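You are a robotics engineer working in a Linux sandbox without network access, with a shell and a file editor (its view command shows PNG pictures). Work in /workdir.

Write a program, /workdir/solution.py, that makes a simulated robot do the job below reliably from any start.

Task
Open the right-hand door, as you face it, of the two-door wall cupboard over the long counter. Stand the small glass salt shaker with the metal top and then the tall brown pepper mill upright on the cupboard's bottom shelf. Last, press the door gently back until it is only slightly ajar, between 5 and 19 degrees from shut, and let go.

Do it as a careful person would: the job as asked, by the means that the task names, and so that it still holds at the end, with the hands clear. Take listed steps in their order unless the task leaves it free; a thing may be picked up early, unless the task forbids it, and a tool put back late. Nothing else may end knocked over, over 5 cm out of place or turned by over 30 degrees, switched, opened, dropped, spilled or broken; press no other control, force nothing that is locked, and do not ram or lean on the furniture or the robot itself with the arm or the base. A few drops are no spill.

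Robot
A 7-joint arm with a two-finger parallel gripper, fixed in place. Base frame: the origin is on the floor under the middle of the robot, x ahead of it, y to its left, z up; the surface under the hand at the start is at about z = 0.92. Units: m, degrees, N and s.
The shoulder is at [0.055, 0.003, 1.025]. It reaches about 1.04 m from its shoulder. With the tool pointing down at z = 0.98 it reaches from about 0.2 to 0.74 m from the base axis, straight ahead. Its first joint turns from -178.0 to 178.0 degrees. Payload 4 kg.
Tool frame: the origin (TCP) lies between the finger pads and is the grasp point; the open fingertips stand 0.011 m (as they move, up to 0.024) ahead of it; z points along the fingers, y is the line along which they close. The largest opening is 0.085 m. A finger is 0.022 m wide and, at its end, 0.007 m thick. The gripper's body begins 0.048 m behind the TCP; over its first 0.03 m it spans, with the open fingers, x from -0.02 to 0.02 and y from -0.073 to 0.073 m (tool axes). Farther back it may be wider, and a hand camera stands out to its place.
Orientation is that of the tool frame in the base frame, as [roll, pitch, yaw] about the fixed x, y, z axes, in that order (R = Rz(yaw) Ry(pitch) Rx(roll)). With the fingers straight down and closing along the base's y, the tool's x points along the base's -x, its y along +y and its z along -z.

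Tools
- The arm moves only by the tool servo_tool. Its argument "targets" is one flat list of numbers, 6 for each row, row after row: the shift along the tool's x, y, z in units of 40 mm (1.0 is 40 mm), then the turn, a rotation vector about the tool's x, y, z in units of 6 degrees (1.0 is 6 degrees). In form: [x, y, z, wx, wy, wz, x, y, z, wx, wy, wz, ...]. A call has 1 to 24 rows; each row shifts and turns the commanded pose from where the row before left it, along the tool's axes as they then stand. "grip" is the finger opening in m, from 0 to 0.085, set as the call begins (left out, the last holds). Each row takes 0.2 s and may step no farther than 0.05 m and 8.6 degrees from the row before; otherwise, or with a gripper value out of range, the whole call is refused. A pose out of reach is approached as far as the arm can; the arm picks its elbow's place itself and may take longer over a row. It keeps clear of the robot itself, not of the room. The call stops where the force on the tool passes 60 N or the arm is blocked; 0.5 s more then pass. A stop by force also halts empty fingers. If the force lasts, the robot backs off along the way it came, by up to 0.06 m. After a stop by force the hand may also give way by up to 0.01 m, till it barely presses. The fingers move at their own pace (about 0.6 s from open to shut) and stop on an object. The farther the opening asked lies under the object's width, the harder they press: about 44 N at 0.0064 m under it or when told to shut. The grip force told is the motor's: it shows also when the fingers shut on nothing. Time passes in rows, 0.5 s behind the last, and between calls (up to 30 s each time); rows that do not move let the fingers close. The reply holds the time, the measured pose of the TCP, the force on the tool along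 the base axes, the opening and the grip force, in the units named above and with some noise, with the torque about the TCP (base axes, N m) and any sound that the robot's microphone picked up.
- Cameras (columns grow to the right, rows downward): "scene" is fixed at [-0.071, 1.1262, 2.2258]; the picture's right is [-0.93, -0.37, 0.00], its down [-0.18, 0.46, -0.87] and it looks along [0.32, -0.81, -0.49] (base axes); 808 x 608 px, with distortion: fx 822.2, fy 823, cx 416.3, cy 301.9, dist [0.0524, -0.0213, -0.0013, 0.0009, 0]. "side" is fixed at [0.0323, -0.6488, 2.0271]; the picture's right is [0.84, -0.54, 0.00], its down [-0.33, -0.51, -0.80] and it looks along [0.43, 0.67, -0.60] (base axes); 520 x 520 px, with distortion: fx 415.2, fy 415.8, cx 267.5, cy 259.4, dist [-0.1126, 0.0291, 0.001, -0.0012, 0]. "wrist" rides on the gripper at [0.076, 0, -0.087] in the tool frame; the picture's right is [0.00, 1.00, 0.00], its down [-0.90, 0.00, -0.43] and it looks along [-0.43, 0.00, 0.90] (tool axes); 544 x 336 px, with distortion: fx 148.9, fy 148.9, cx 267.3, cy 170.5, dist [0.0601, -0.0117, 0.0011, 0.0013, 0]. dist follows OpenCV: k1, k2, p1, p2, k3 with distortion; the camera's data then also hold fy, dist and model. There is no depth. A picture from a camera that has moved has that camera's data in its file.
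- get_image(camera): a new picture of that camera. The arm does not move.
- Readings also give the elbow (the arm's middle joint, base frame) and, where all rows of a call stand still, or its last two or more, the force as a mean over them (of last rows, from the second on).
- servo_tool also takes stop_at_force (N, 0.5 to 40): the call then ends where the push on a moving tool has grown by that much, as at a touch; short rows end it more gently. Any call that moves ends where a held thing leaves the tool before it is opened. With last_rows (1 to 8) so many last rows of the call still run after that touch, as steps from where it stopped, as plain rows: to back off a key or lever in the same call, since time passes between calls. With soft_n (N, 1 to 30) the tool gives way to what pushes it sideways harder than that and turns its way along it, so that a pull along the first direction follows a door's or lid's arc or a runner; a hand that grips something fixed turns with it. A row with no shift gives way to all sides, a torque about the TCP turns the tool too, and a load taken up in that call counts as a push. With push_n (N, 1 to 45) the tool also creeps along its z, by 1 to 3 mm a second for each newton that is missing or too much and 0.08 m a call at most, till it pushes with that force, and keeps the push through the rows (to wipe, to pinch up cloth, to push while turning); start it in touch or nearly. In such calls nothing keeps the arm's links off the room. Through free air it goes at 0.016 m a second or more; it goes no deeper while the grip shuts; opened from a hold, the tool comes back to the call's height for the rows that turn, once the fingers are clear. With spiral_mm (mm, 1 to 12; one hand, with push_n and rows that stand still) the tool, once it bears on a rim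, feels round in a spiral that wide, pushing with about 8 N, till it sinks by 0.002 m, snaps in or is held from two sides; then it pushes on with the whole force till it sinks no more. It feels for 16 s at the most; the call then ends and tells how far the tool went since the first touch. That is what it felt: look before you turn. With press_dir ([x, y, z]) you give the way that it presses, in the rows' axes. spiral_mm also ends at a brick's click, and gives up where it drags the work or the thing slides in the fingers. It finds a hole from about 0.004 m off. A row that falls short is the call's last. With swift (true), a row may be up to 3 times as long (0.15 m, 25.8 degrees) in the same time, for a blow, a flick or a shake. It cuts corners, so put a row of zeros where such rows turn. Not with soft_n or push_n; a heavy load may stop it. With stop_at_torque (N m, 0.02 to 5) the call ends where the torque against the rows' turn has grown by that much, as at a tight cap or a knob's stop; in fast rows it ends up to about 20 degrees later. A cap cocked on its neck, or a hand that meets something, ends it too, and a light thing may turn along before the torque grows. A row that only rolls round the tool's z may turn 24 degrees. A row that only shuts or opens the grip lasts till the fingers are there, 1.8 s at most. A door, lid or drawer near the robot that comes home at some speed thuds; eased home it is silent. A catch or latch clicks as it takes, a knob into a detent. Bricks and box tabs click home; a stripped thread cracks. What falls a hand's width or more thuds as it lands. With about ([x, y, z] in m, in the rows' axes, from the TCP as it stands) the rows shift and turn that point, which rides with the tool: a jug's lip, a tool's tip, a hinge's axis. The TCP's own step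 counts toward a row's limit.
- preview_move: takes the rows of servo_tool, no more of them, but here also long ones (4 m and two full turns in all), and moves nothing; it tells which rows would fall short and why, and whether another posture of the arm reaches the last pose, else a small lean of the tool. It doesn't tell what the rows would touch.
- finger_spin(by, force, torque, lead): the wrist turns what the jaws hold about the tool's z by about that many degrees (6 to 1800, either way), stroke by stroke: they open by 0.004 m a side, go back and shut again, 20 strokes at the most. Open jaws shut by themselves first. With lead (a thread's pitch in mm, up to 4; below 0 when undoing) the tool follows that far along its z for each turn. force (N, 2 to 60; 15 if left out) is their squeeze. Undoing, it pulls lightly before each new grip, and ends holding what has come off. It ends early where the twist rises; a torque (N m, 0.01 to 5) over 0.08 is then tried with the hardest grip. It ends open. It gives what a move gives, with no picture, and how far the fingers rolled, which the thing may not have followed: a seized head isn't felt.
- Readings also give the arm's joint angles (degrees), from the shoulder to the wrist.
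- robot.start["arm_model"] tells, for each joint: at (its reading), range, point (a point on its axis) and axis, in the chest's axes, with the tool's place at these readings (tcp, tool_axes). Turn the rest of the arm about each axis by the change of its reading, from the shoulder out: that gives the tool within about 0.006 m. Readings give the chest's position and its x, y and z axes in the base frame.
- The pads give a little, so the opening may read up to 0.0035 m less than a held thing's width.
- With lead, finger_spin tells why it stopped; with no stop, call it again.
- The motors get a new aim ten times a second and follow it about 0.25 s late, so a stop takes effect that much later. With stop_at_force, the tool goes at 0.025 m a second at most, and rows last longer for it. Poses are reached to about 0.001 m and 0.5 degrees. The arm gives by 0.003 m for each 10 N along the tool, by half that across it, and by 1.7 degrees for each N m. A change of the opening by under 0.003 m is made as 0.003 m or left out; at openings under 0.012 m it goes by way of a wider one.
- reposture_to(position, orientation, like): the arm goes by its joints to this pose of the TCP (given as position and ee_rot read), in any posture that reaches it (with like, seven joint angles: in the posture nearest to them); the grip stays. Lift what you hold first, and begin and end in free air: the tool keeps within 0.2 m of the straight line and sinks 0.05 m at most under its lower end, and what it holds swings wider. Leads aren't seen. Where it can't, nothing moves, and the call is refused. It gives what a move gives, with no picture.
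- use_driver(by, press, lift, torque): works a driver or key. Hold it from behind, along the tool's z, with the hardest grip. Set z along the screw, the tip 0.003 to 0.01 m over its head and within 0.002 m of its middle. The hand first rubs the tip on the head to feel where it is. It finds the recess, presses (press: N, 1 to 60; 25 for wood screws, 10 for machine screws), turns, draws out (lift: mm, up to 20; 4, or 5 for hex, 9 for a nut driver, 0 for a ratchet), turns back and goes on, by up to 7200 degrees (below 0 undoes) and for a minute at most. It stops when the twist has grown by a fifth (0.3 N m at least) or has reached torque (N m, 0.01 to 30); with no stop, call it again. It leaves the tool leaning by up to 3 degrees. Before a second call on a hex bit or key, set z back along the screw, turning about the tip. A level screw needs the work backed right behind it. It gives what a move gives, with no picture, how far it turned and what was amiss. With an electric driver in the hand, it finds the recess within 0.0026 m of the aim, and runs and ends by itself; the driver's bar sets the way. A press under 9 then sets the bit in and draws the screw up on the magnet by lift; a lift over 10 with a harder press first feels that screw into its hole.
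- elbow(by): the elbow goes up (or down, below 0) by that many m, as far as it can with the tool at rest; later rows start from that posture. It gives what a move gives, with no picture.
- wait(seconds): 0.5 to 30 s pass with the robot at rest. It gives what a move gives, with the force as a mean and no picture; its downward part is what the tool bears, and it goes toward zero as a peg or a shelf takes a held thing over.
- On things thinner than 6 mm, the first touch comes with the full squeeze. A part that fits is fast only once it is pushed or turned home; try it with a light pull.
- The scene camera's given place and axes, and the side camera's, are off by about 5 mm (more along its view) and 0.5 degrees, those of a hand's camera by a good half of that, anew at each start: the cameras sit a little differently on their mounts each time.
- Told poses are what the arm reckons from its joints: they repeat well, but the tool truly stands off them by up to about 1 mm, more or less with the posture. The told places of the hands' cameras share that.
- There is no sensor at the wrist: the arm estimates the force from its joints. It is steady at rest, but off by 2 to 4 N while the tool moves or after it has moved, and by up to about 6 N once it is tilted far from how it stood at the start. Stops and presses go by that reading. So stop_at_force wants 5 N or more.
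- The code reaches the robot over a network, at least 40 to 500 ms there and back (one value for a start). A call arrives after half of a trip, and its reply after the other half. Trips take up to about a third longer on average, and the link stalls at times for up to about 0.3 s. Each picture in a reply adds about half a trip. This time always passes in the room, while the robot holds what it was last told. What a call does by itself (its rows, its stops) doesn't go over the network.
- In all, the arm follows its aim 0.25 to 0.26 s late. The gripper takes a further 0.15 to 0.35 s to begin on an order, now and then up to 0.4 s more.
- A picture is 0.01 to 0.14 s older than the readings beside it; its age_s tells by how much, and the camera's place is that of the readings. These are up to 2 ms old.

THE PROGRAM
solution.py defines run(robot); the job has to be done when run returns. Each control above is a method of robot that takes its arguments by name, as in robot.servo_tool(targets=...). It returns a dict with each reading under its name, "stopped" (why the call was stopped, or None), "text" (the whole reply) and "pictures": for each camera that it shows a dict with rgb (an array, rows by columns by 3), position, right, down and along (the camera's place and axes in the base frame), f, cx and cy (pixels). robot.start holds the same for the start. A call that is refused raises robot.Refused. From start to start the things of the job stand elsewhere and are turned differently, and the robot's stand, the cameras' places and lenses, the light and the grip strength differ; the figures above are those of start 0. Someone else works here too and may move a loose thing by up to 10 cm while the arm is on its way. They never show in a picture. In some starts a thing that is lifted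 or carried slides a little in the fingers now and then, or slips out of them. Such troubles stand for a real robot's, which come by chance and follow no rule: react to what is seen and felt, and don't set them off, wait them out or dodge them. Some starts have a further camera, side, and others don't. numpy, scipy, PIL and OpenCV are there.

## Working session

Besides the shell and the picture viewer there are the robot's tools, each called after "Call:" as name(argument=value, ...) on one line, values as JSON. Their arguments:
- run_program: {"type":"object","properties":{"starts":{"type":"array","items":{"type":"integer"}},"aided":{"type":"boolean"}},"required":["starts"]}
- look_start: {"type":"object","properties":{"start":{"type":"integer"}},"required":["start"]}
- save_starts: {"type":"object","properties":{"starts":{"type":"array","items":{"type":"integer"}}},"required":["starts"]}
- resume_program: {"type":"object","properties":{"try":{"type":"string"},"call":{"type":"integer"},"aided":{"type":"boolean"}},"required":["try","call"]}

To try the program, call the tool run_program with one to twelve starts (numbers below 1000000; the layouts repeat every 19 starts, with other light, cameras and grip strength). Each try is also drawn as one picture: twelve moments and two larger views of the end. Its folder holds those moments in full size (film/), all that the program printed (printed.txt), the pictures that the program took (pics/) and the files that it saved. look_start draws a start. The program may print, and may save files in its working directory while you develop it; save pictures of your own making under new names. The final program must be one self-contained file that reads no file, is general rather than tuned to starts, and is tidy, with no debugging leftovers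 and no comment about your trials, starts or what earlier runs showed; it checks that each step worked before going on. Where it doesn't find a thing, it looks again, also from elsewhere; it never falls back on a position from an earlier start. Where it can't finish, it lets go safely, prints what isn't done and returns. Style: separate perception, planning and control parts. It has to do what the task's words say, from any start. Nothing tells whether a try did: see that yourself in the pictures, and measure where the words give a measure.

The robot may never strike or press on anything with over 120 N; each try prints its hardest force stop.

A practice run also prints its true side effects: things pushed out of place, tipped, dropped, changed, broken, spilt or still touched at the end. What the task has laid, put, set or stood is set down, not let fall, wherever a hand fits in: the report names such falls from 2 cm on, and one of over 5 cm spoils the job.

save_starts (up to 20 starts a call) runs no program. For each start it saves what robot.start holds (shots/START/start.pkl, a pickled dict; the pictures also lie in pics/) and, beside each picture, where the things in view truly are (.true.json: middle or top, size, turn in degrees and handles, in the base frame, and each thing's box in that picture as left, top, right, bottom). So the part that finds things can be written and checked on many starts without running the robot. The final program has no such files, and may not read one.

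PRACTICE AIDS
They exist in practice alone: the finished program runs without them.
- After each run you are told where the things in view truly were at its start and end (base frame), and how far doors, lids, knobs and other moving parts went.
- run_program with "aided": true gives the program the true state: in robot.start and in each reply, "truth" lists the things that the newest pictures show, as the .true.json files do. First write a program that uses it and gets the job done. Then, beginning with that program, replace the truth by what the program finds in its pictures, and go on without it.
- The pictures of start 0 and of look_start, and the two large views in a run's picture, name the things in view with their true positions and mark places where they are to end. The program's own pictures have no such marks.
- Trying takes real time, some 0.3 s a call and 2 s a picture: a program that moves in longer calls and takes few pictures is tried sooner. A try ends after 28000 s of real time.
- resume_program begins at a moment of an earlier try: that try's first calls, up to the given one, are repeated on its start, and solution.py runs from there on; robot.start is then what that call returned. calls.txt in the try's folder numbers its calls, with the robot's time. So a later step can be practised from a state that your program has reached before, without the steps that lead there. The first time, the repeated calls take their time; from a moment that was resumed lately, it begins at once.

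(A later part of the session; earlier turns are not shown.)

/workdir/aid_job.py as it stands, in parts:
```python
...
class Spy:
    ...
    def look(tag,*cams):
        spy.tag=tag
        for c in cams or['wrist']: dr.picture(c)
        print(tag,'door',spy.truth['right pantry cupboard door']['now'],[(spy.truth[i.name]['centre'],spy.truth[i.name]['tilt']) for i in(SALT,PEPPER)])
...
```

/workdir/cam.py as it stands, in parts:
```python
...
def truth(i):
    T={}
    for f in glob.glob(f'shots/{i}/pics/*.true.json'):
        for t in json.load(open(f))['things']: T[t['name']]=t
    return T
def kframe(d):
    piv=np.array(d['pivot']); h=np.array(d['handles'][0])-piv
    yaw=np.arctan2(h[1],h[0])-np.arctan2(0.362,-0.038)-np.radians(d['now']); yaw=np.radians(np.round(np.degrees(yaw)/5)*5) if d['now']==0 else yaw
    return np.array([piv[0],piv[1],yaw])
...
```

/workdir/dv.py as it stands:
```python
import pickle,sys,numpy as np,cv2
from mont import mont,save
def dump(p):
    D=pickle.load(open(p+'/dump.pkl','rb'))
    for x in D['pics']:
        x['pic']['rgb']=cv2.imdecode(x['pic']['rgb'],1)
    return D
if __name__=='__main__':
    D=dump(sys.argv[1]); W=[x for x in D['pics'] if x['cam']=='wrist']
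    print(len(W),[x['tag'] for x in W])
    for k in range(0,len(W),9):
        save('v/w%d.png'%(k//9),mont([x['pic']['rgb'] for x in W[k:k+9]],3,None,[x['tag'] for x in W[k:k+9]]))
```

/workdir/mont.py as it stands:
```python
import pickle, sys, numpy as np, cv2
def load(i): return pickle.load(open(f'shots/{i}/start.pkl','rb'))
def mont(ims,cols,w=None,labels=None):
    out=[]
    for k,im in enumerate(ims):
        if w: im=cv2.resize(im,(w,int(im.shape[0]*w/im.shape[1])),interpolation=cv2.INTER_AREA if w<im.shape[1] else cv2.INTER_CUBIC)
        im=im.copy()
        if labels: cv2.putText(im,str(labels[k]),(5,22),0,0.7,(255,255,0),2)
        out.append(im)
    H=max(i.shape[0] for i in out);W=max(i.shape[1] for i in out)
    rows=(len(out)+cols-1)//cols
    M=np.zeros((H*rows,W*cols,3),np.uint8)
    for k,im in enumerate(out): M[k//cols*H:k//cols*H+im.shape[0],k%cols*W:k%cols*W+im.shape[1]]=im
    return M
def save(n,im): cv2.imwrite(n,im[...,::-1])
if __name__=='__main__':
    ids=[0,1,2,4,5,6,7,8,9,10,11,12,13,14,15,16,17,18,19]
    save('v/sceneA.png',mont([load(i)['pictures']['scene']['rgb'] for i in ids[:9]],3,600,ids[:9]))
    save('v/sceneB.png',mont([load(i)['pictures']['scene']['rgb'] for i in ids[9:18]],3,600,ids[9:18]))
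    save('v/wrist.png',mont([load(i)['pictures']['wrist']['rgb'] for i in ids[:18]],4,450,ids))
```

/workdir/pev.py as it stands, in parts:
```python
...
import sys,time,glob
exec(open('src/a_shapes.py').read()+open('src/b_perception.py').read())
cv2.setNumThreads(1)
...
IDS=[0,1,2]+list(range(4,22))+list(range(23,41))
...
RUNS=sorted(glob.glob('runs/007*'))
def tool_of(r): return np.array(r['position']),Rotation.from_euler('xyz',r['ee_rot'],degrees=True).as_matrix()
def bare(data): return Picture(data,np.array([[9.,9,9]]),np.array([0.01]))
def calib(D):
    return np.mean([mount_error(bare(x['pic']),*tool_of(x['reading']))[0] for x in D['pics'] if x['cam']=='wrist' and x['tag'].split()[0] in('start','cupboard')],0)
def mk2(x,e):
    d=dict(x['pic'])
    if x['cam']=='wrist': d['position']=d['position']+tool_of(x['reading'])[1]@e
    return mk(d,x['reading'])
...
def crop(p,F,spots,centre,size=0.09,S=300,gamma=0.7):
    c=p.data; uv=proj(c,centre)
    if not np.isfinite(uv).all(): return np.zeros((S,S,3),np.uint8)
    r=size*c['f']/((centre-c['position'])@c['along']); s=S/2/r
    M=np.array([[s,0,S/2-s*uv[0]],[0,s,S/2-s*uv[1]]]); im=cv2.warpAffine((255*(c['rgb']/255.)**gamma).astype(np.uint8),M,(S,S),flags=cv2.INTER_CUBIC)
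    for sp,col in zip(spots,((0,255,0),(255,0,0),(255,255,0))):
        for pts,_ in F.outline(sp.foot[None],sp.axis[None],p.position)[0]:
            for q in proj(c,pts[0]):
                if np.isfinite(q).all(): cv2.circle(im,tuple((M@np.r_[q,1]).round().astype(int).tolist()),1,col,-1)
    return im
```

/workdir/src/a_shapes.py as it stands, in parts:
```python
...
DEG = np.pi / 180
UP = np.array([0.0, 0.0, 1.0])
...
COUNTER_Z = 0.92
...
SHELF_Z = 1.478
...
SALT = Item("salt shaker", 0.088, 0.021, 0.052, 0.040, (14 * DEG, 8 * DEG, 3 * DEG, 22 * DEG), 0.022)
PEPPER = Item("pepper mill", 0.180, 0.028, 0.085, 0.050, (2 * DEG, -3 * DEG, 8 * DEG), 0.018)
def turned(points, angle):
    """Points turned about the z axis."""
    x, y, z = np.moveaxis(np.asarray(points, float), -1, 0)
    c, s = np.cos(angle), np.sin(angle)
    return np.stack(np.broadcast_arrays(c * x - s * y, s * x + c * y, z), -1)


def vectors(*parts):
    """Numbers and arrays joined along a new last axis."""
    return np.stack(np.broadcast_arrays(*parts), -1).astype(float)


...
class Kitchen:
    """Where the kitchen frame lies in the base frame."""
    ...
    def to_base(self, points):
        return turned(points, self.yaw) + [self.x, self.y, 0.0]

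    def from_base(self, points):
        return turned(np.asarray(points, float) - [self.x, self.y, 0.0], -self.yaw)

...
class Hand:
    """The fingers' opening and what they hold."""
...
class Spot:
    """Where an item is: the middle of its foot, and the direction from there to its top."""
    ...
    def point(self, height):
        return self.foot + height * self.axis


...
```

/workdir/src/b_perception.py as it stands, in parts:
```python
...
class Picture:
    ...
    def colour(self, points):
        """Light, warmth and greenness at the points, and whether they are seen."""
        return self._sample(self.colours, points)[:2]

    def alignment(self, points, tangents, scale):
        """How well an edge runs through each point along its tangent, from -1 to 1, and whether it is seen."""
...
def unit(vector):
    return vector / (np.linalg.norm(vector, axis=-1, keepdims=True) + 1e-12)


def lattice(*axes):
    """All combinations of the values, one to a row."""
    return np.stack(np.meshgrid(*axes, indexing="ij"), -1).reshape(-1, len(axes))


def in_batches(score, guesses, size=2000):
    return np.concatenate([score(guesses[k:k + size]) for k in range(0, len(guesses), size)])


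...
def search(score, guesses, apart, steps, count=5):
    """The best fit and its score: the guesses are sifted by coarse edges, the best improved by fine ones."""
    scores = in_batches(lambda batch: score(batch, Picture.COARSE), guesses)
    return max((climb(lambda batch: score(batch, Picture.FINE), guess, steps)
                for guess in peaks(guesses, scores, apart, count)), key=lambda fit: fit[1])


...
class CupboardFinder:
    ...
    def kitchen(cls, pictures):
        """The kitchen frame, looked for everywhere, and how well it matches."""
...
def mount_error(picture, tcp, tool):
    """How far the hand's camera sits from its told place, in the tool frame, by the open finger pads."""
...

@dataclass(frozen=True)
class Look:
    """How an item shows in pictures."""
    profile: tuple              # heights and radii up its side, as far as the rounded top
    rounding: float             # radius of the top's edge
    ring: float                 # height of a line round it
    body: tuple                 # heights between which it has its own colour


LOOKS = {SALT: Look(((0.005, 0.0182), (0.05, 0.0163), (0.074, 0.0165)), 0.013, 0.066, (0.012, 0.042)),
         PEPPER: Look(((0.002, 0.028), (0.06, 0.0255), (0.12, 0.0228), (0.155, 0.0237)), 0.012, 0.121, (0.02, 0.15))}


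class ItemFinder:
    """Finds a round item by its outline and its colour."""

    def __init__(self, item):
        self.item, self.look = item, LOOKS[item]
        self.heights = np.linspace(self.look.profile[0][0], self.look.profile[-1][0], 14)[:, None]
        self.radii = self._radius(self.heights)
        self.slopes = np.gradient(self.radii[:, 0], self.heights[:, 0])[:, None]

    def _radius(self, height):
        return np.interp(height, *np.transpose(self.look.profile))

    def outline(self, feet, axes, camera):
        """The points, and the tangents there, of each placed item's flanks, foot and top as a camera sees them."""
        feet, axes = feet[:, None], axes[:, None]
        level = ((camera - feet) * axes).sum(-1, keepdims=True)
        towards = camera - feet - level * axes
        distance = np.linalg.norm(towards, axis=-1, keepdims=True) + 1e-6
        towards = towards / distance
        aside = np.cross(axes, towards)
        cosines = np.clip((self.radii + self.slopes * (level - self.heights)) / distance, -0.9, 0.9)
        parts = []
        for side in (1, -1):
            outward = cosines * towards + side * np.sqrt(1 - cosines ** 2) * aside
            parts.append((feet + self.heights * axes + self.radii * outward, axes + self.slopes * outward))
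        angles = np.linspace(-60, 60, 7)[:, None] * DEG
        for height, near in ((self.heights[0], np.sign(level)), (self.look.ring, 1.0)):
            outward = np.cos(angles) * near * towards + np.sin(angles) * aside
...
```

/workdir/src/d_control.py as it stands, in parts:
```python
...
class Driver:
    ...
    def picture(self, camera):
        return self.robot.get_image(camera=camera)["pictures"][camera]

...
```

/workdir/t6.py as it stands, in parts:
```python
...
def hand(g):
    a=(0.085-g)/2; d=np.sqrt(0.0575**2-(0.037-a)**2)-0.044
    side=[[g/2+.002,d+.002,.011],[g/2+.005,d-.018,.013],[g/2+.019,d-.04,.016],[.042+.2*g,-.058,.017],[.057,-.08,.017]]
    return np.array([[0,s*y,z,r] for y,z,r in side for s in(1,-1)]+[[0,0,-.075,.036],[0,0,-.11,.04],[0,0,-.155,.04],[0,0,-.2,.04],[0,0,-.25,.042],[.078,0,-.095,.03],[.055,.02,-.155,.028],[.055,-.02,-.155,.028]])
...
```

View /workdir/v/a.png

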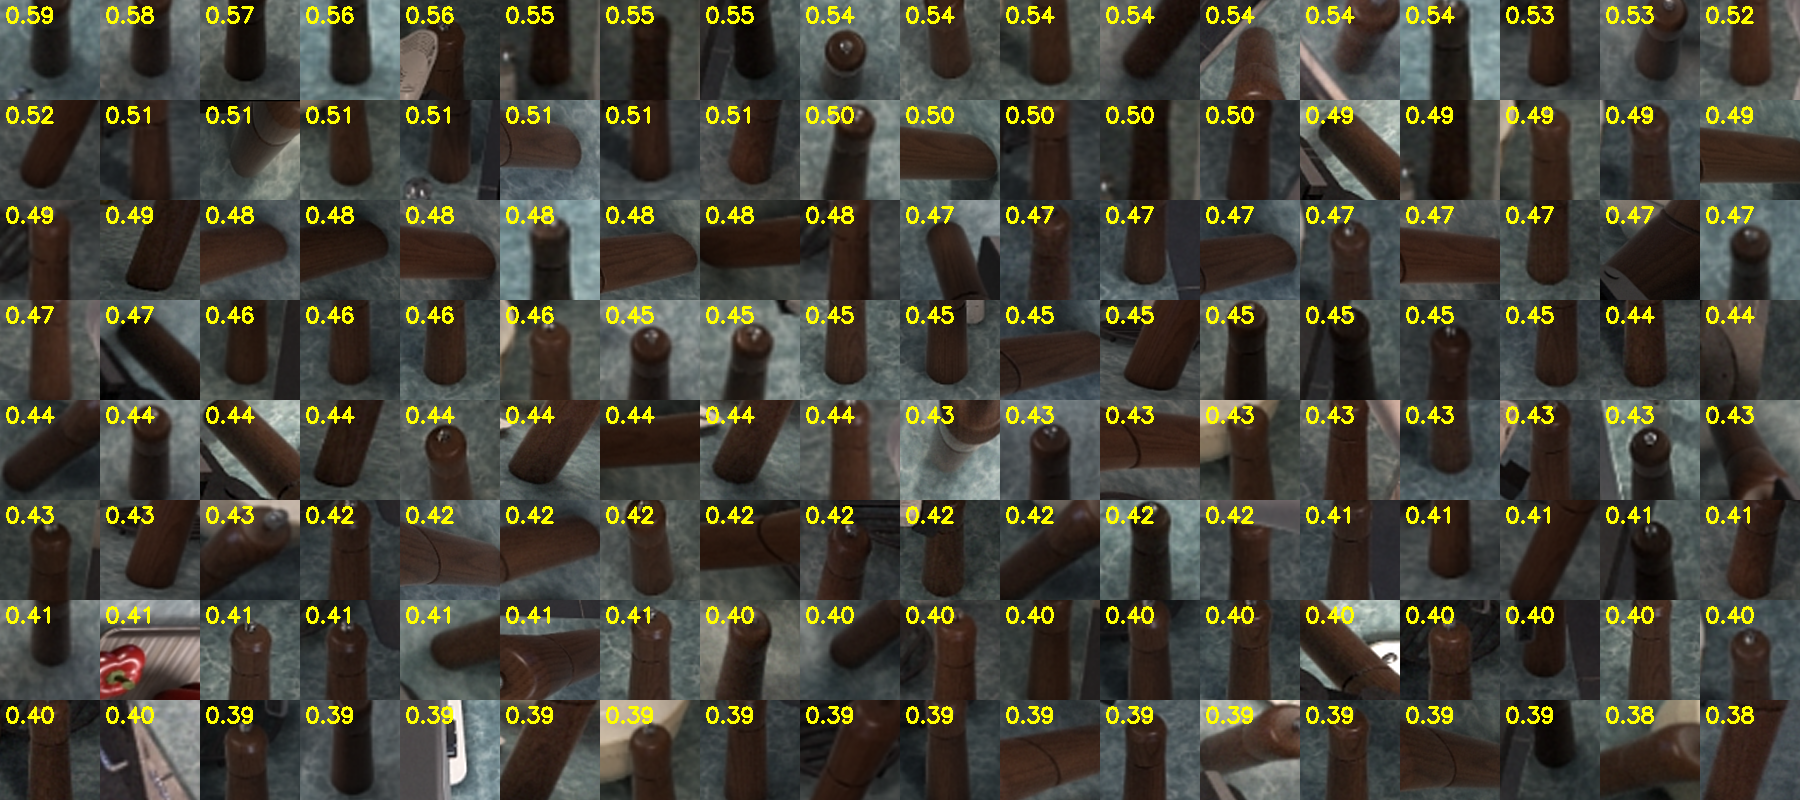

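```bash
cd /workdir && python3 - <<'E'
s=open('src/b_perception.py').read()
i=s.index('@dataclass(frozen=True)\nclass Look')
s=s[:i]+'''@dataclass(frozen=True)
class Look:
    """How an item shows in pictures."""
    profile: tuple              # heights and radii up its side, as far as the rounded top
    rounding: float             # radius of the top's edge
    knob: tuple                 # height and radius of the metal ball on top
    body: tuple                 # heights between which it has its own colour
    warmer: float               # how much redder than the counter that colour is
    browner: tuple              # how much browner it is: too little, fitting from and to, too much
    droop: float                # how far its top hangs when it lies


LOOKS = {SALT: Look(((0.005, 0.0182), (0.05, 0.0163), (0.074, 0.0165)), 0.013, (0.075, 0.0145), (0.012, 0.042),
                    0.12, (-0.3, -0.1, 0.26, 0.4), 3.5 * DEG),
         PEPPER: Look(((0.002, 0.028), (0.06, 0.0255), (0.12, 0.0228), (0.155, 0.0237)), 0.012, (0.175, 0.006), (0.02, 0.15),
                      0.25, (0.1, 0.33, 0.8, 1.1), 1.6 * DEG)}


class ItemFinder:
    """Finds a round item by its outline and its colour. Each search returns a Spot and its match."""

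    def __init__(self, item):
        self.item, self.look = item, LOOKS[item]
        heights, radii = np.transpose(self.look.profile)
        self.heights = np.linspace(heights[0], heights[-1], 12)[:, None]
        self.radii = np.interp(self.heights, heights, radii)
        self.slopes = np.gradient(self.radii[:, 0], self.heights[:, 0])[:, None]

    def outline(self, feet, axes, camera):
        """Points and tangents of the two flanks, the foot, the top and the knob as a camera sees them."""
        feet, axes = feet[:, None], axes[:, None]
        level = ((camera - feet) * axes).sum(-1, keepdims=True)
        towards = camera - feet - level * axes
        distance = np.linalg.norm(towards, axis=-1, keepdims=True) + 1e-6
        towards = towards / distance
        aside = np.cross(axes, towards)
        cosines = np.clip((self.radii + self.slopes * (level - self.heights)) / distance, -0.9, 0.9)
        parts = []
        for side in (1, -1):
            outward = cosines * towards + side * np.sqrt(1 - cosines ** 2) * aside
            parts.append((feet + self.heights * axes + self.radii * outward, axes + self.slopes * outward))
        angles = np.linspace(-60, 60, 7)[:, None] * DEG
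        outward = np.cos(angles) * np.sign(level) * towards + np.sin(angles) * aside
        parts.append((feet + self.heights[0] * axes + self.radii[0] * outward, np.cross(axes, outward)))
        for height, ring, radius, turns in ((self.heights[-1], self.radii[-1] - self.look.rounding, self.look.rounding, angles),
                                            (self.look.knob[0], 0.0, self.look.knob[1], 2.6 * angles)):
            view = unit(feet + height * axes - camera)
            normals = np.cos(turns) * np.cross(aside, view) + np.sin(turns) * aside
            outward = unit(normals - (normals * axes).sum(-1, keepdims=True) * axes)
            parts.append((feet + height * axes + ring * outward + radius * normals, np.cross(normals, view)))
        return parts

    def _edge_score(self, picture, feet, axes, scale):
        one, other, foot, top, knob = (picture.alignment(*part, scale)[0].mean(1)
                                       for part in self.outline(feet, axes, picture.position))
        return 0.17 * (one + other + np.minimum(one, other) + foot + top) + 0.15 * knob

    def _colour_score(self, picture, feet, axes):
        """How well the step in colour from beside the item to its body fits, on the worse of its two sides."""
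        core = feet[:, None] + np.linspace(*self.look.body, 4)[:, None] * axes[:, None]
        aside = self.item.radius * unit(np.cross(axes, picture.position - feet))[:, None]
        colours, seen = picture.colour(core + np.reshape([-1.6, -0.35, 0.35, 1.6], (4, 1, 1, 1)) * aside)
        lighter, warmer, _ = np.moveaxis(colours[1:3] - colours[::3], -1, 0)
        fit = np.minimum(np.clip(warmer / self.look.warmer, -1, 1),
                         np.interp(warmer - 0.15 * lighter, self.look.browner, (-1, 1, 1, -1)))
        return (fit * (seen[1:3] & seen[::3])).mean((0, 2))

    def _search(self, picture, place, guesses, apart, steps, colour, count=4):
        """place turns guesses into feet and axes; colour is the weight given to the colour."""
        def score(batch, scale):
            placed = place(batch)
            return self._edge_score(picture, *placed, scale) + colour * self._colour_score(picture, *placed)
        if colour and len(guesses) > 4000:
            guesses = guesses[np.argsort(-in_batches(lambda batch: self._colour_score(picture, *place(batch)), guesses))[:4000]]
        guess, match = search(score, guesses, apart, steps, count)
        return Spot(*(values[0] for values in place(guess[None]))), match

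    def standing(self, picture, kitchen, area, level=COUNTER_Z):
        """Upright in an area of the kitchen frame, given as the ranges of x and y."""
        def place(guesses):
            return kitchen.to_base(vectors(*guesses.T, level)), np.tile(UP, (len(guesses), 1))
        guesses = lattice(*(np.arange(low, high + 0.001, 0.006) for low, high in area))
        return self._search(picture, place, guesses, 0.02, (0.003, 0.003), 0.25 if level == COUNTER_Z else 0.0)

    def lying(self, picture, kitchen, area):
        """On its side on the counter, with its middle in the area."""
        def place(guesses):
            axes = turned([np.cos(self.look.droop), 0.0, -np.sin(self.look.droop)], guesses[:, 2] + kitchen.yaw)
            below = kitchen.to_base(vectors(*guesses.T[:2], COUNTER_Z + self.item.radius))
            return below - axes * [1.0, 1.0, 0.0] * self.item.height / 2, axes
        guesses = lattice(*(np.arange(low, high + 0.001, 0.008) for low, high in area), np.arange(0, 360, 10) * DEG)
        return self._search(picture, place, guesses, (0.03, 0.03, 60 * DEG), (0.003, 0.003, 3 * DEG), 0.25, 8)

    def held(self, picture, tcp, tool, hand):
        """Between the fingers, where it may have slid along its axis or swung about the line they close on."""
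        def place(guesses):
            drop, dip, ahead = guesses.T[..., None]
            axes = np.cos(dip) * tool[:, 0] - np.sin(dip) * tool[:, 2]
            return tcp - drop * axes + ahead * np.cross(axes, tool[:, 1]), axes
        guesses = lattice(np.arange(hand.drop - 0.02, self.item.height, 0.002), hand.dip + np.arange(-24, 25, 3) * DEG,
                          np.arange(-3, 4) * 0.003)
        return self._search(picture, place, guesses, (0.008, 8 * DEG, 0.01), (0.001, 1 * DEG, 0.001), 0.0)
'''
open('src/b_perception.py','w').write(s)
s=open('pev.py').read().replace("p.position)[0]:","p.position):")
s+='''
AREA=((-.44,-.08),(-.45,.8))
def near(t,r): return ((max(t[0]-r,-.44),t[0]+r),(t[1]-r,t[1]+r))
def er(f,it,x): return '%5.1f %.2f'%(np.linalg.norm(f[0].point(it.height/2)-x[it.name]['centre'])*1000,f[1])
'''
open('pev.py','w').write(s)
E
cat > p7.py <<'E'
exec(open('pev.py').read())
for i in IDS:
    st=load(i); T=truth(i); K=Kitchen(*kframe(T['right pantry cupboard door'])); t=time.time()
    e=mount_error(bare(st['pictures']['wrist']),*tool_of(st))[0]
    P={n:mk2(dict(pic=d,cam=n,reading=st),e) for n,d in st['pictures'].items()}; out=[]
    for it in (SALT,PEPPER):
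        F=ItemFinder(it)
        out+=[n[:2]+' '+er(F.standing(p,K,AREA),it,T) for n,p in P.items()]+['||']
    print('%2d'%i,*out,flush=True)
E
cat > p8.py <<'E'
exec(open('pev.py').read())
for r in RUNS:
    D=dump(r); K=Kitchen(*kframe(D['pics'][0]['truth']['right pantry cupboard door'])); e=calib(D); out=[]; out2=[]
    for x in D['pics']:
        w=x['tag'].split()
        if x['cam']=='wrist' and w[0] in('survey','pick_far','pick_near','placed'):
            it=SALT if w[1]=='salt' else PEPPER; t=K.from_base(x['truth'][it.name]['centre']); F=ItemFinder(it); p=mk2(x,e)
            if w[0]=='placed': out.append('shelf '+er(F.standing(p,K,near(t,.02),SHELF_Z),it,x['truth'])+'/%.2f'%F.standing(p,K,near(t+[0,-.07,0],.02),SHELF_Z)[1])
            else:
                A=AREA if w[0]=='survey' else near(t,.13)
                out.append(w[0][-3:]+' '+er(F.standing(p,K,A),it,x['truth'])+'/%.2f'%F.lying(p,K,A)[1])
        if x['cam']=='wrist' and w[0] in('gripped','lifted','carried','over') and x['reading']['finger_gap']>.02:
            it=SALT if w[1]=='salt' else PEPPER; F=ItemFinder(it); p=mk2(x,e); tcp,R=tool_of(x['reading']); c=np.array(x['truth'][it.name]['centre'])
            sp,m=F.held(p,tcp,R,Hand(0,it,-np.arcsin(R[2,2]),it.grip_height)); d=(sp.point(it.height/2)-c)*1000
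            out2.append('%s dz%.0f xy%.0f t%.0f/%d %.2f'%(w[0][:4],d[2],np.hypot(*d[:2]),np.degrees(np.arccos(sp.axis[2])),x['truth'][it.name]['tilt'],m))
        if w[0]=='lost':
            for it in(SALT,PEPPER):
                if x['truth'][it.name]['tilt']>45:
                    F=ItemFinder(it); p=mk2(x,e); f=F.lying(p,K,AREA); out2.append('LOST %s %s %s %s/%.2f'%(x['cam'],er(f,it,x['truth']),f[0].axis,x['truth'][it.name]['yaw'],F.standing(p,K,AREA)[1]))
    print(r[-2:],' | '.join(out)); print('     ',' | '.join(out2),flush=True)
E
(python3 p7.py > o1.txt 2>&1 & python3 p8.py > o2.txt 2>&1; wait); cat o1.txt o2.txt
```

```text
 0 sc  20.1 0.62 wr   2.8 0.52 si   8.7 0.46 || sc  20.9 0.54 wr   2.3 0.71 si   9.0 0.74 ||
 1 sc  17.4 0.61 wr   2.0 0.50 si 308.8 0.44 || sc  20.4 0.71 wr   0.5 0.54 si   2.7 0.25 ||
 2 sc  27.2 0.64 wr   0.3 0.48 si   7.6 0.44 || sc  29.1 0.40 wr   0.8 0.61 si  10.1 0.61 ||
 4 sc   9.9 0.64 wr   1.2 0.56 si 352.5 0.38 || sc  13.3 0.71 wr 513.7 0.27 si  16.5 0.66 ||
 5 sc   8.2 0.54 wr   2.2 0.43 si 261.2 0.38 || sc   8.3 0.66 wr   0.8 0.34 si   8.1 0.74 ||
 6 sc  23.7 0.57 wr 564.4 0.29 si  11.8 0.38 || sc  26.9 0.72 wr   1.1 0.67 si   8.3 0.72 ||
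 7 sc 426.9 0.42 wr 263.5 0.37 si   2.1 0.45 || sc   4.9 0.58 wr   4.3 0.48 si 497.8 0.14 ||
 8 sc  20.9 0.63 wr   3.0 0.56 si 317.3 0.44 || sc  23.7 0.60 wr   1.2 0.61 si  13.8 0.67 ||
 9 sc 231.4 0.44 wr 653.6 0.25 si 276.7 0.26 || sc  26.8 0.71 wr 663.6 0.23 si   6.3 0.62 ||
10 sc   4.1 0.47 wr   1.8 0.49 si   4.8 0.63 || sc   8.0 0.71 wr  34.9 0.12 si   5.6 0.68 ||
11 sc  10.8 0.60 wr   1.4 0.54 si  12.0 0.42 || sc  12.0 0.72 wr   1.5 0.42 si  11.1 0.70 ||
12 sc   8.1 0.54 wr 299.2 0.29 si   3.5 0.57 || sc  10.0 0.66 wr   3.0 0.37 si   3.1 0.70 ||
13 sc 201.9 0.43 wr   2.0 0.39 si   5.3 0.58 || sc  16.6 0.46 wr   0.8 0.72 si  34.5 0.17 ||
14 sc  31.9 0.57 wr  11.8 0.53 si   3.5 0.50 || sc  34.8 0.68 wr   0.8 0.62 si  11.1 0.73 ||
15 sc   1.6 0.64 wr   2.7 0.34 si   9.1 0.44 || sc   4.8 0.70 wr   3.6 0.22 si   8.0 0.74 ||
16 sc  20.5 0.61 wr   0.5 0.57 si  15.1 0.54 || sc  19.3 0.60 wr   0.6 0.15 si  12.6 0.69 ||
17 sc   9.9 0.30 wr 235.2 0.34 si   4.8 0.55 || sc   4.7 0.60 wr 793.4 0.16 si   2.9 0.54 ||
18 sc 353.1 0.37 wr   2.3 0.59 si 114.1 0.44 || sc  21.0 0.69 wr   0.8 0.44 si  11.3 0.69 ||
19 sc 179.3 0.46 wr   2.3 0.49 si  11.1 0.62 || sc  10.5 0.72 wr   1.3 0.72 si  12.0 0.46 ||
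20 sc   4.5 0.59 wr   3.8 0.50 si  15.0 0.54 || sc   5.3 0.70 wr   2.9 0.57 si  15.5 0.66 ||
21 sc  15.5 0.66 wr   0.8 0.46 si   6.5 0.61 || sc  19.7 0.69 wr   1.4 0.60 si   6.1 0.66 ||
23 sc   3.8 0.64 wr   4.0 0.58 si   6.4 0.54 || sc   4.7 0.69 wr 506.6 0.19 si   8.5 0.70 ||
24 sc 140.1 0.44 wr   2.6 0.44 si   6.7 0.53 || sc  14.7 0.62 wr   1.2 0.31 si   7.1 0.52 ||
25 sc  18.5 0.57 wr 241.8 0.27 si 176.4 0.41 || sc  20.0 0.52 wr   1.2 0.64 si   4.5 0.64 ||
26 sc 448.0 0.43 wr 265.3 0.40 si  12.1 0.54 || sc   9.6 0.54 wr   0.4 0.47 si  15.9 0.46 ||
27 sc   2.9 0.56 wr   3.5 0.49 si   5.3 0.62 || sc   3.4 0.71 wr   2.2 0.60 si   5.7 0.32 ||
28 sc  14.8 0.49 wr 493.2 0.26 si 234.8 0.30 || sc  16.3 0.69 wr 668.5 0.23 si   7.5 0.63 ||
29 sc   8.6 0.65 wr   0.6 0.41 si  15.5 0.54 || sc  10.2 0.72 wr  12.2 0.08 si  12.5 0.73 ||
30 sc   3.1 0.43 wr   2.7 0.56 si 212.4 0.34 || sc   3.7 0.72 wr   1.0 0.40 si  10.7 0.71 ||
31 sc   0.9 0.59 wr 299.9 0.44 si   4.4 0.60 || sc   0.8 0.67 wr   1.9 0.43 si   3.8 0.69 ||
32 sc 188.9 0.45 wr   1.8 0.31 si 443.0 0.44 || sc  19.6 0.61 wr   1.1 0.72 si   8.4 0.40 ||
33 sc 148.2 0.52 wr  12.0 0.55 si   5.9 0.55 || sc  13.4 0.67 wr   1.0 0.63 si   8.0 0.66 ||
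34 sc  14.4 0.63 wr  11.9 0.34 si  11.5 0.57 || sc  15.8 0.73 wr   2.4 0.22 si  12.6 0.68 ||
35 sc   5.1 0.59 wr   2.3 0.56 si  91.5 0.29 || sc   5.4 0.70 wr   2.9 0.15 si  11.4 0.69 ||
36 sc 433.5 0.29 wr 283.2 0.33 si   1.4 0.61 || sc   7.6 0.70 wr 757.1 0.18 si   0.9 0.65 ||
37 sc 307.8 0.31 wr   1.0 0.57 si  13.1 0.31 || sc  26.7 0.71 wr   0.8 0.49 si   7.2 0.71 ||
38 sc   5.2 0.62 wr   1.1 0.55 si   1.6 0.53 || sc   4.9 0.58 wr   1.2 0.70 si   4.7 0.73 ||
39 sc   5.8 0.55 wr   2.6 0.47 si 248.8 0.37 || sc   5.8 0.70 wr   3.4 0.53 si 516.0 0.18 ||
40 sc  15.1 0.65 wr   0.2 0.45 si   8.9 0.45 || sc  16.3 0.69 wr   0.2 0.67 si  16.3 0.68 ||
39 vey   5.3 0.42/0.41 | far   7.8 0.46/0.50 | ear   7.9 0.45/0.42
      grip dz12 xy13 t21/0 0.21 | lift dz2 xy6 t20/0 0.23 | LOST wrist 277.4 0.38 [ 0.05  -0.997 -0.061] 176.0/0.18 | LOST scene   5.3 0.63 [-0.141 -0.988 -0.061] 176.0/0.39
40 vey   1.8 0.45/0.41 | far   7.3 0.53/0.47 | ear   5.9 0.51/0.43 | shelf   4.0 0.28/0.06 | vey   2.6 0.66/0.50 | far   2.5 0.66/0.50 | ear   2.6 0.68/0.45
      grip dz-10 xy5 t23/0 0.26 | lift dz-10 xy5 t25/0 0.25 | carr dz16 xy12 t18/0 0.24 | over dz12 xy13 t15/0 0.26 | grip dz-2 xy10 t12/0 0.19 | lift dz2 xy8 t13/2 0.16 | LOST wrist 197.4 0.22 [-0.403  0.915 -0.028] -162.0/0.15 | LOST scene 781.6 0.15 [ 1.    -0.007 -0.028] -162.0/0.11
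42 vey   2.3 0.59/0.53 | far   4.8 0.53/0.48 | ear   4.8 0.49/0.45 | shelf   2.7 0.23/0.05 | vey   2.2 0.68/0.53 | far   3.1 0.58/0.37 | ear   3.4 0.48/0.26 | shelf   6.3 0.47/0.10
      grip dz5 xy6 t1/0 0.29 | lift dz7 xy5 t5/0 0.36 | carr dz-1 xy2 t0/1 0.33 | over dz-0 xy1 t3/0 0.33 | grip dz0 xy5 t2/0 0.22 | lift dz0 xy4 t1/0 0.23 | carr dz1 xy5 t3/0 0.25 | over dz1 xy4 t2/0 0.24
43 vey  11.2 0.43/0.42 | far   1.8 0.62/0.54 | ear   1.8 0.60/0.48
      grip dz8 xy8 t3/0 0.23 | lift dz119 xy10 t9/33 0.13 | LOST wrist 392.0 0.36 [-0.072 -0.996 -0.061] 128.0/0.28 | LOST scene  13.6 0.63 [-0.777 -0.626 -0.061] 128.0/0.33
44 vey   0.3 0.40/0.40 | far   2.3 0.59/0.54 | ear   1.4 0.61/0.51 | shelf   1.8 0.29/0.06 | vey   3.4 0.67/0.59 | far   5.3 0.59/0.55 | ear   4.6 0.60/0.44 | shelf   7.2 0.46/0.07
      grip dz7 xy12 t6/0 0.25 | lift dz4 xy3 t3/0 0.21 | carr dz6 xy6 t9/0 0.28 | over dz6 xy5 t8/1 0.22 | grip dz-0 xy8 t18/0 0.17 | lift dz1 xy10 t0/0 0.21 | carr dz2 xy8 t2/1 0.23 | over dz1 xy6 t3/0 0.26
45 vey   3.6 0.47/0.44 | far   1.3 0.51/0.45 | ear   1.3 0.52/0.44 | shelf   0.3 0.30/0.06 | vey   1.1 0.63/0.50 | far   4.0 0.64/0.54 | ear   2.4 0.66/0.50 | shelf   4.9 0.47/0.12
      grip dz-36 xy1 t11/0 0.33 | lift dz-30 xy2 t16/0 0.40 | carr dz12 xy1 t27/0 0.35 | over dz11 xy1 t28/0 0.35 | grip dz-0 xy7 t7/0 0.27 | lift dz-0 xy7 t7/0 0.26 | carr dz0 xy3 t3/0 0.27 | over dz1 xy6 t6/0 0.26
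46 vey   1.2 0.47/0.44 | far   3.0 0.63/0.50 | ear   1.9 0.62/0.45 | shelf   1.2 0.27/0.07 | vey   2.2 0.71/0.43 | far   3.9 0.66/0.52 | ear   2.9 0.60/0.45 | shelf   3.9 0.46/0.06
      grip dz7 xy5 t3/0 0.33 | lift dz-32 xy1 t15/0 0.30 | carr dz14 xy2 t27/1 0.32 | over dz14 xy1 t27/1 0.29 | grip dz-1 xy4 t2/0 0.25 | lift dz-1 xy5 t2/0 0.18 | carr dz0 xy6 t8/0 0.20 | over dz-4 xy7 t4/0 0.19
47 vey   0.9 0.47/0.41 | far   1.0 0.61/0.54 | ear   0.7 0.59/0.55 | shelf   6.3 0.34/0.04 | vey   3.3 0.69/0.56 | far   2.4 0.61/0.57 | ear   5.0 0.67/0.48 | shelf   5.9 0.49/0.07
      grip dz5 xy8 t13/0 0.30 | lift dz1 xy1 t5/0 0.34 | carr dz7 xy6 t9/0 0.29 | over dz12 xy12 t15/1 0.27 | grip dz2 xy7 t3/0 0.28 | lift dz1 xy10 t7/0 0.27 | carr dz2 xy8 t4/0 0.25 | over dz2 xy8 t3/1 0.25
48 vey   5.1 0.39/0.40
      
49 vey   5.3 0.50/0.49 | far   2.7 0.58/0.48 | ear   1.9 0.58/0.47 | shelf   3.7 0.31/0.06 | vey   4.5 0.68/0.54 | far   6.1 0.69/0.55 | ear   4.8 0.66/0.50 | shelf   6.5 0.46/0.05
      grip dz8 xy9 t3/0 0.27 | lift dz-33 xy4 t15/1 0.25 | carr dz8 xy7 t4/1 0.26 | over dz9 xy4 t10/0 0.28 | grip dz-3 xy10 t7/0 0.23 | lift dz-1 xy8 t6/0 0.22 | carr dz-2 xy10 t9/0 0.19 | over dz-2 xy14 t14/0 0.19
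50 vey   0.9 0.43/0.44
      
51 vey  12.4 0.47/0.47 | far   9.5 0.48/0.43 | ear   0.9 0.55/0.41 | shelf   3.1 0.31/0.13 | vey   3.7 0.70/0.54 | far   5.4 0.65/0.54 | ear   4.1 0.72/0.51 | shelf   4.0 0.47/0.12
      grip dz-32 xy1 t12/0 0.33 | lift dz-27 xy4 t14/0 0.32 | carr dz15 xy13 t13/0 0.27 | over dz8 xy6 t6/0 0.29 | grip dz0 xy7 t5/0 0.29 | lift dz0 xy5 t5/0 0.29 | carr dz1 xy6 t5/0 0.28 | over dz0 xy8 t6/0 0.25
```

```bash
cd /workdir && cat > p12.py <<'E'
exec(open('pev.py').read())
ims=[];lab=[]
for i in IDS:
    st=load(i); T=truth(i); K=Kitchen(*kframe(T['right pantry cupboard door'])); t=time.time()
    e=mount_error(bare(st['pictures']['wrist']),*tool_of(st))[0]
    for n,d in st['pictures'].items():
        p=mk2(dict(pic=d,cam=n,reading=st),e); F=ItemFinder(SALT); sp,m=F.standing(p,K,AREA); c=np.array(T[SALT.name]['centre'])
        if np.linalg.norm(sp.point(.044)-c)>0.04 and m>0.33:
            ims+=[crop(p,F,[sp],sp.point(.044),.07,220),crop(p,F,[],c,.07,220)]; lab+=['%d %s %.2f'%(i,n,m),'true %.2f'%F.standing(p,K,near(K.from_base(c),.025))[1]]
save('v/a.png',mont(ims,8,None,lab))
E
cat > p13.py <<'E'
exec(open('pev.py').read())
ims=[];lab=[]
for r in RUNS:
    D=dump(r); e=calib(D)
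    for x in D['pics']:
        w=x['tag'].split()
        if x['cam']=='wrist' and w[0] in('gripped','lifted','carried') and w[1]=='salt' and x['reading']['finger_gap']>.02:
            it=SALT; F=ItemFinder(it); p=mk2(x,e); tcp,R=tool_of(x['reading']); c=np.array(x['truth'][it.name]['centre'])
            sp,m=F.held(p,tcp,R,Hand(0,it,-np.arcsin(R[2,2]),it.grip_height))
            ims.append(crop(p,F,[Spot(c-[0,0,.044]),sp],tcp,.05,300,0.5)); lab.append('%s %s %.0f'%(r[-2:],w[0],np.degrees(-np.arcsin(R[2,2]))))
save('v/b.png',mont(ims[:24],6,None,lab))
E
python3 p12.py & python3 p13.py; wait
```

```text
(no output)
```

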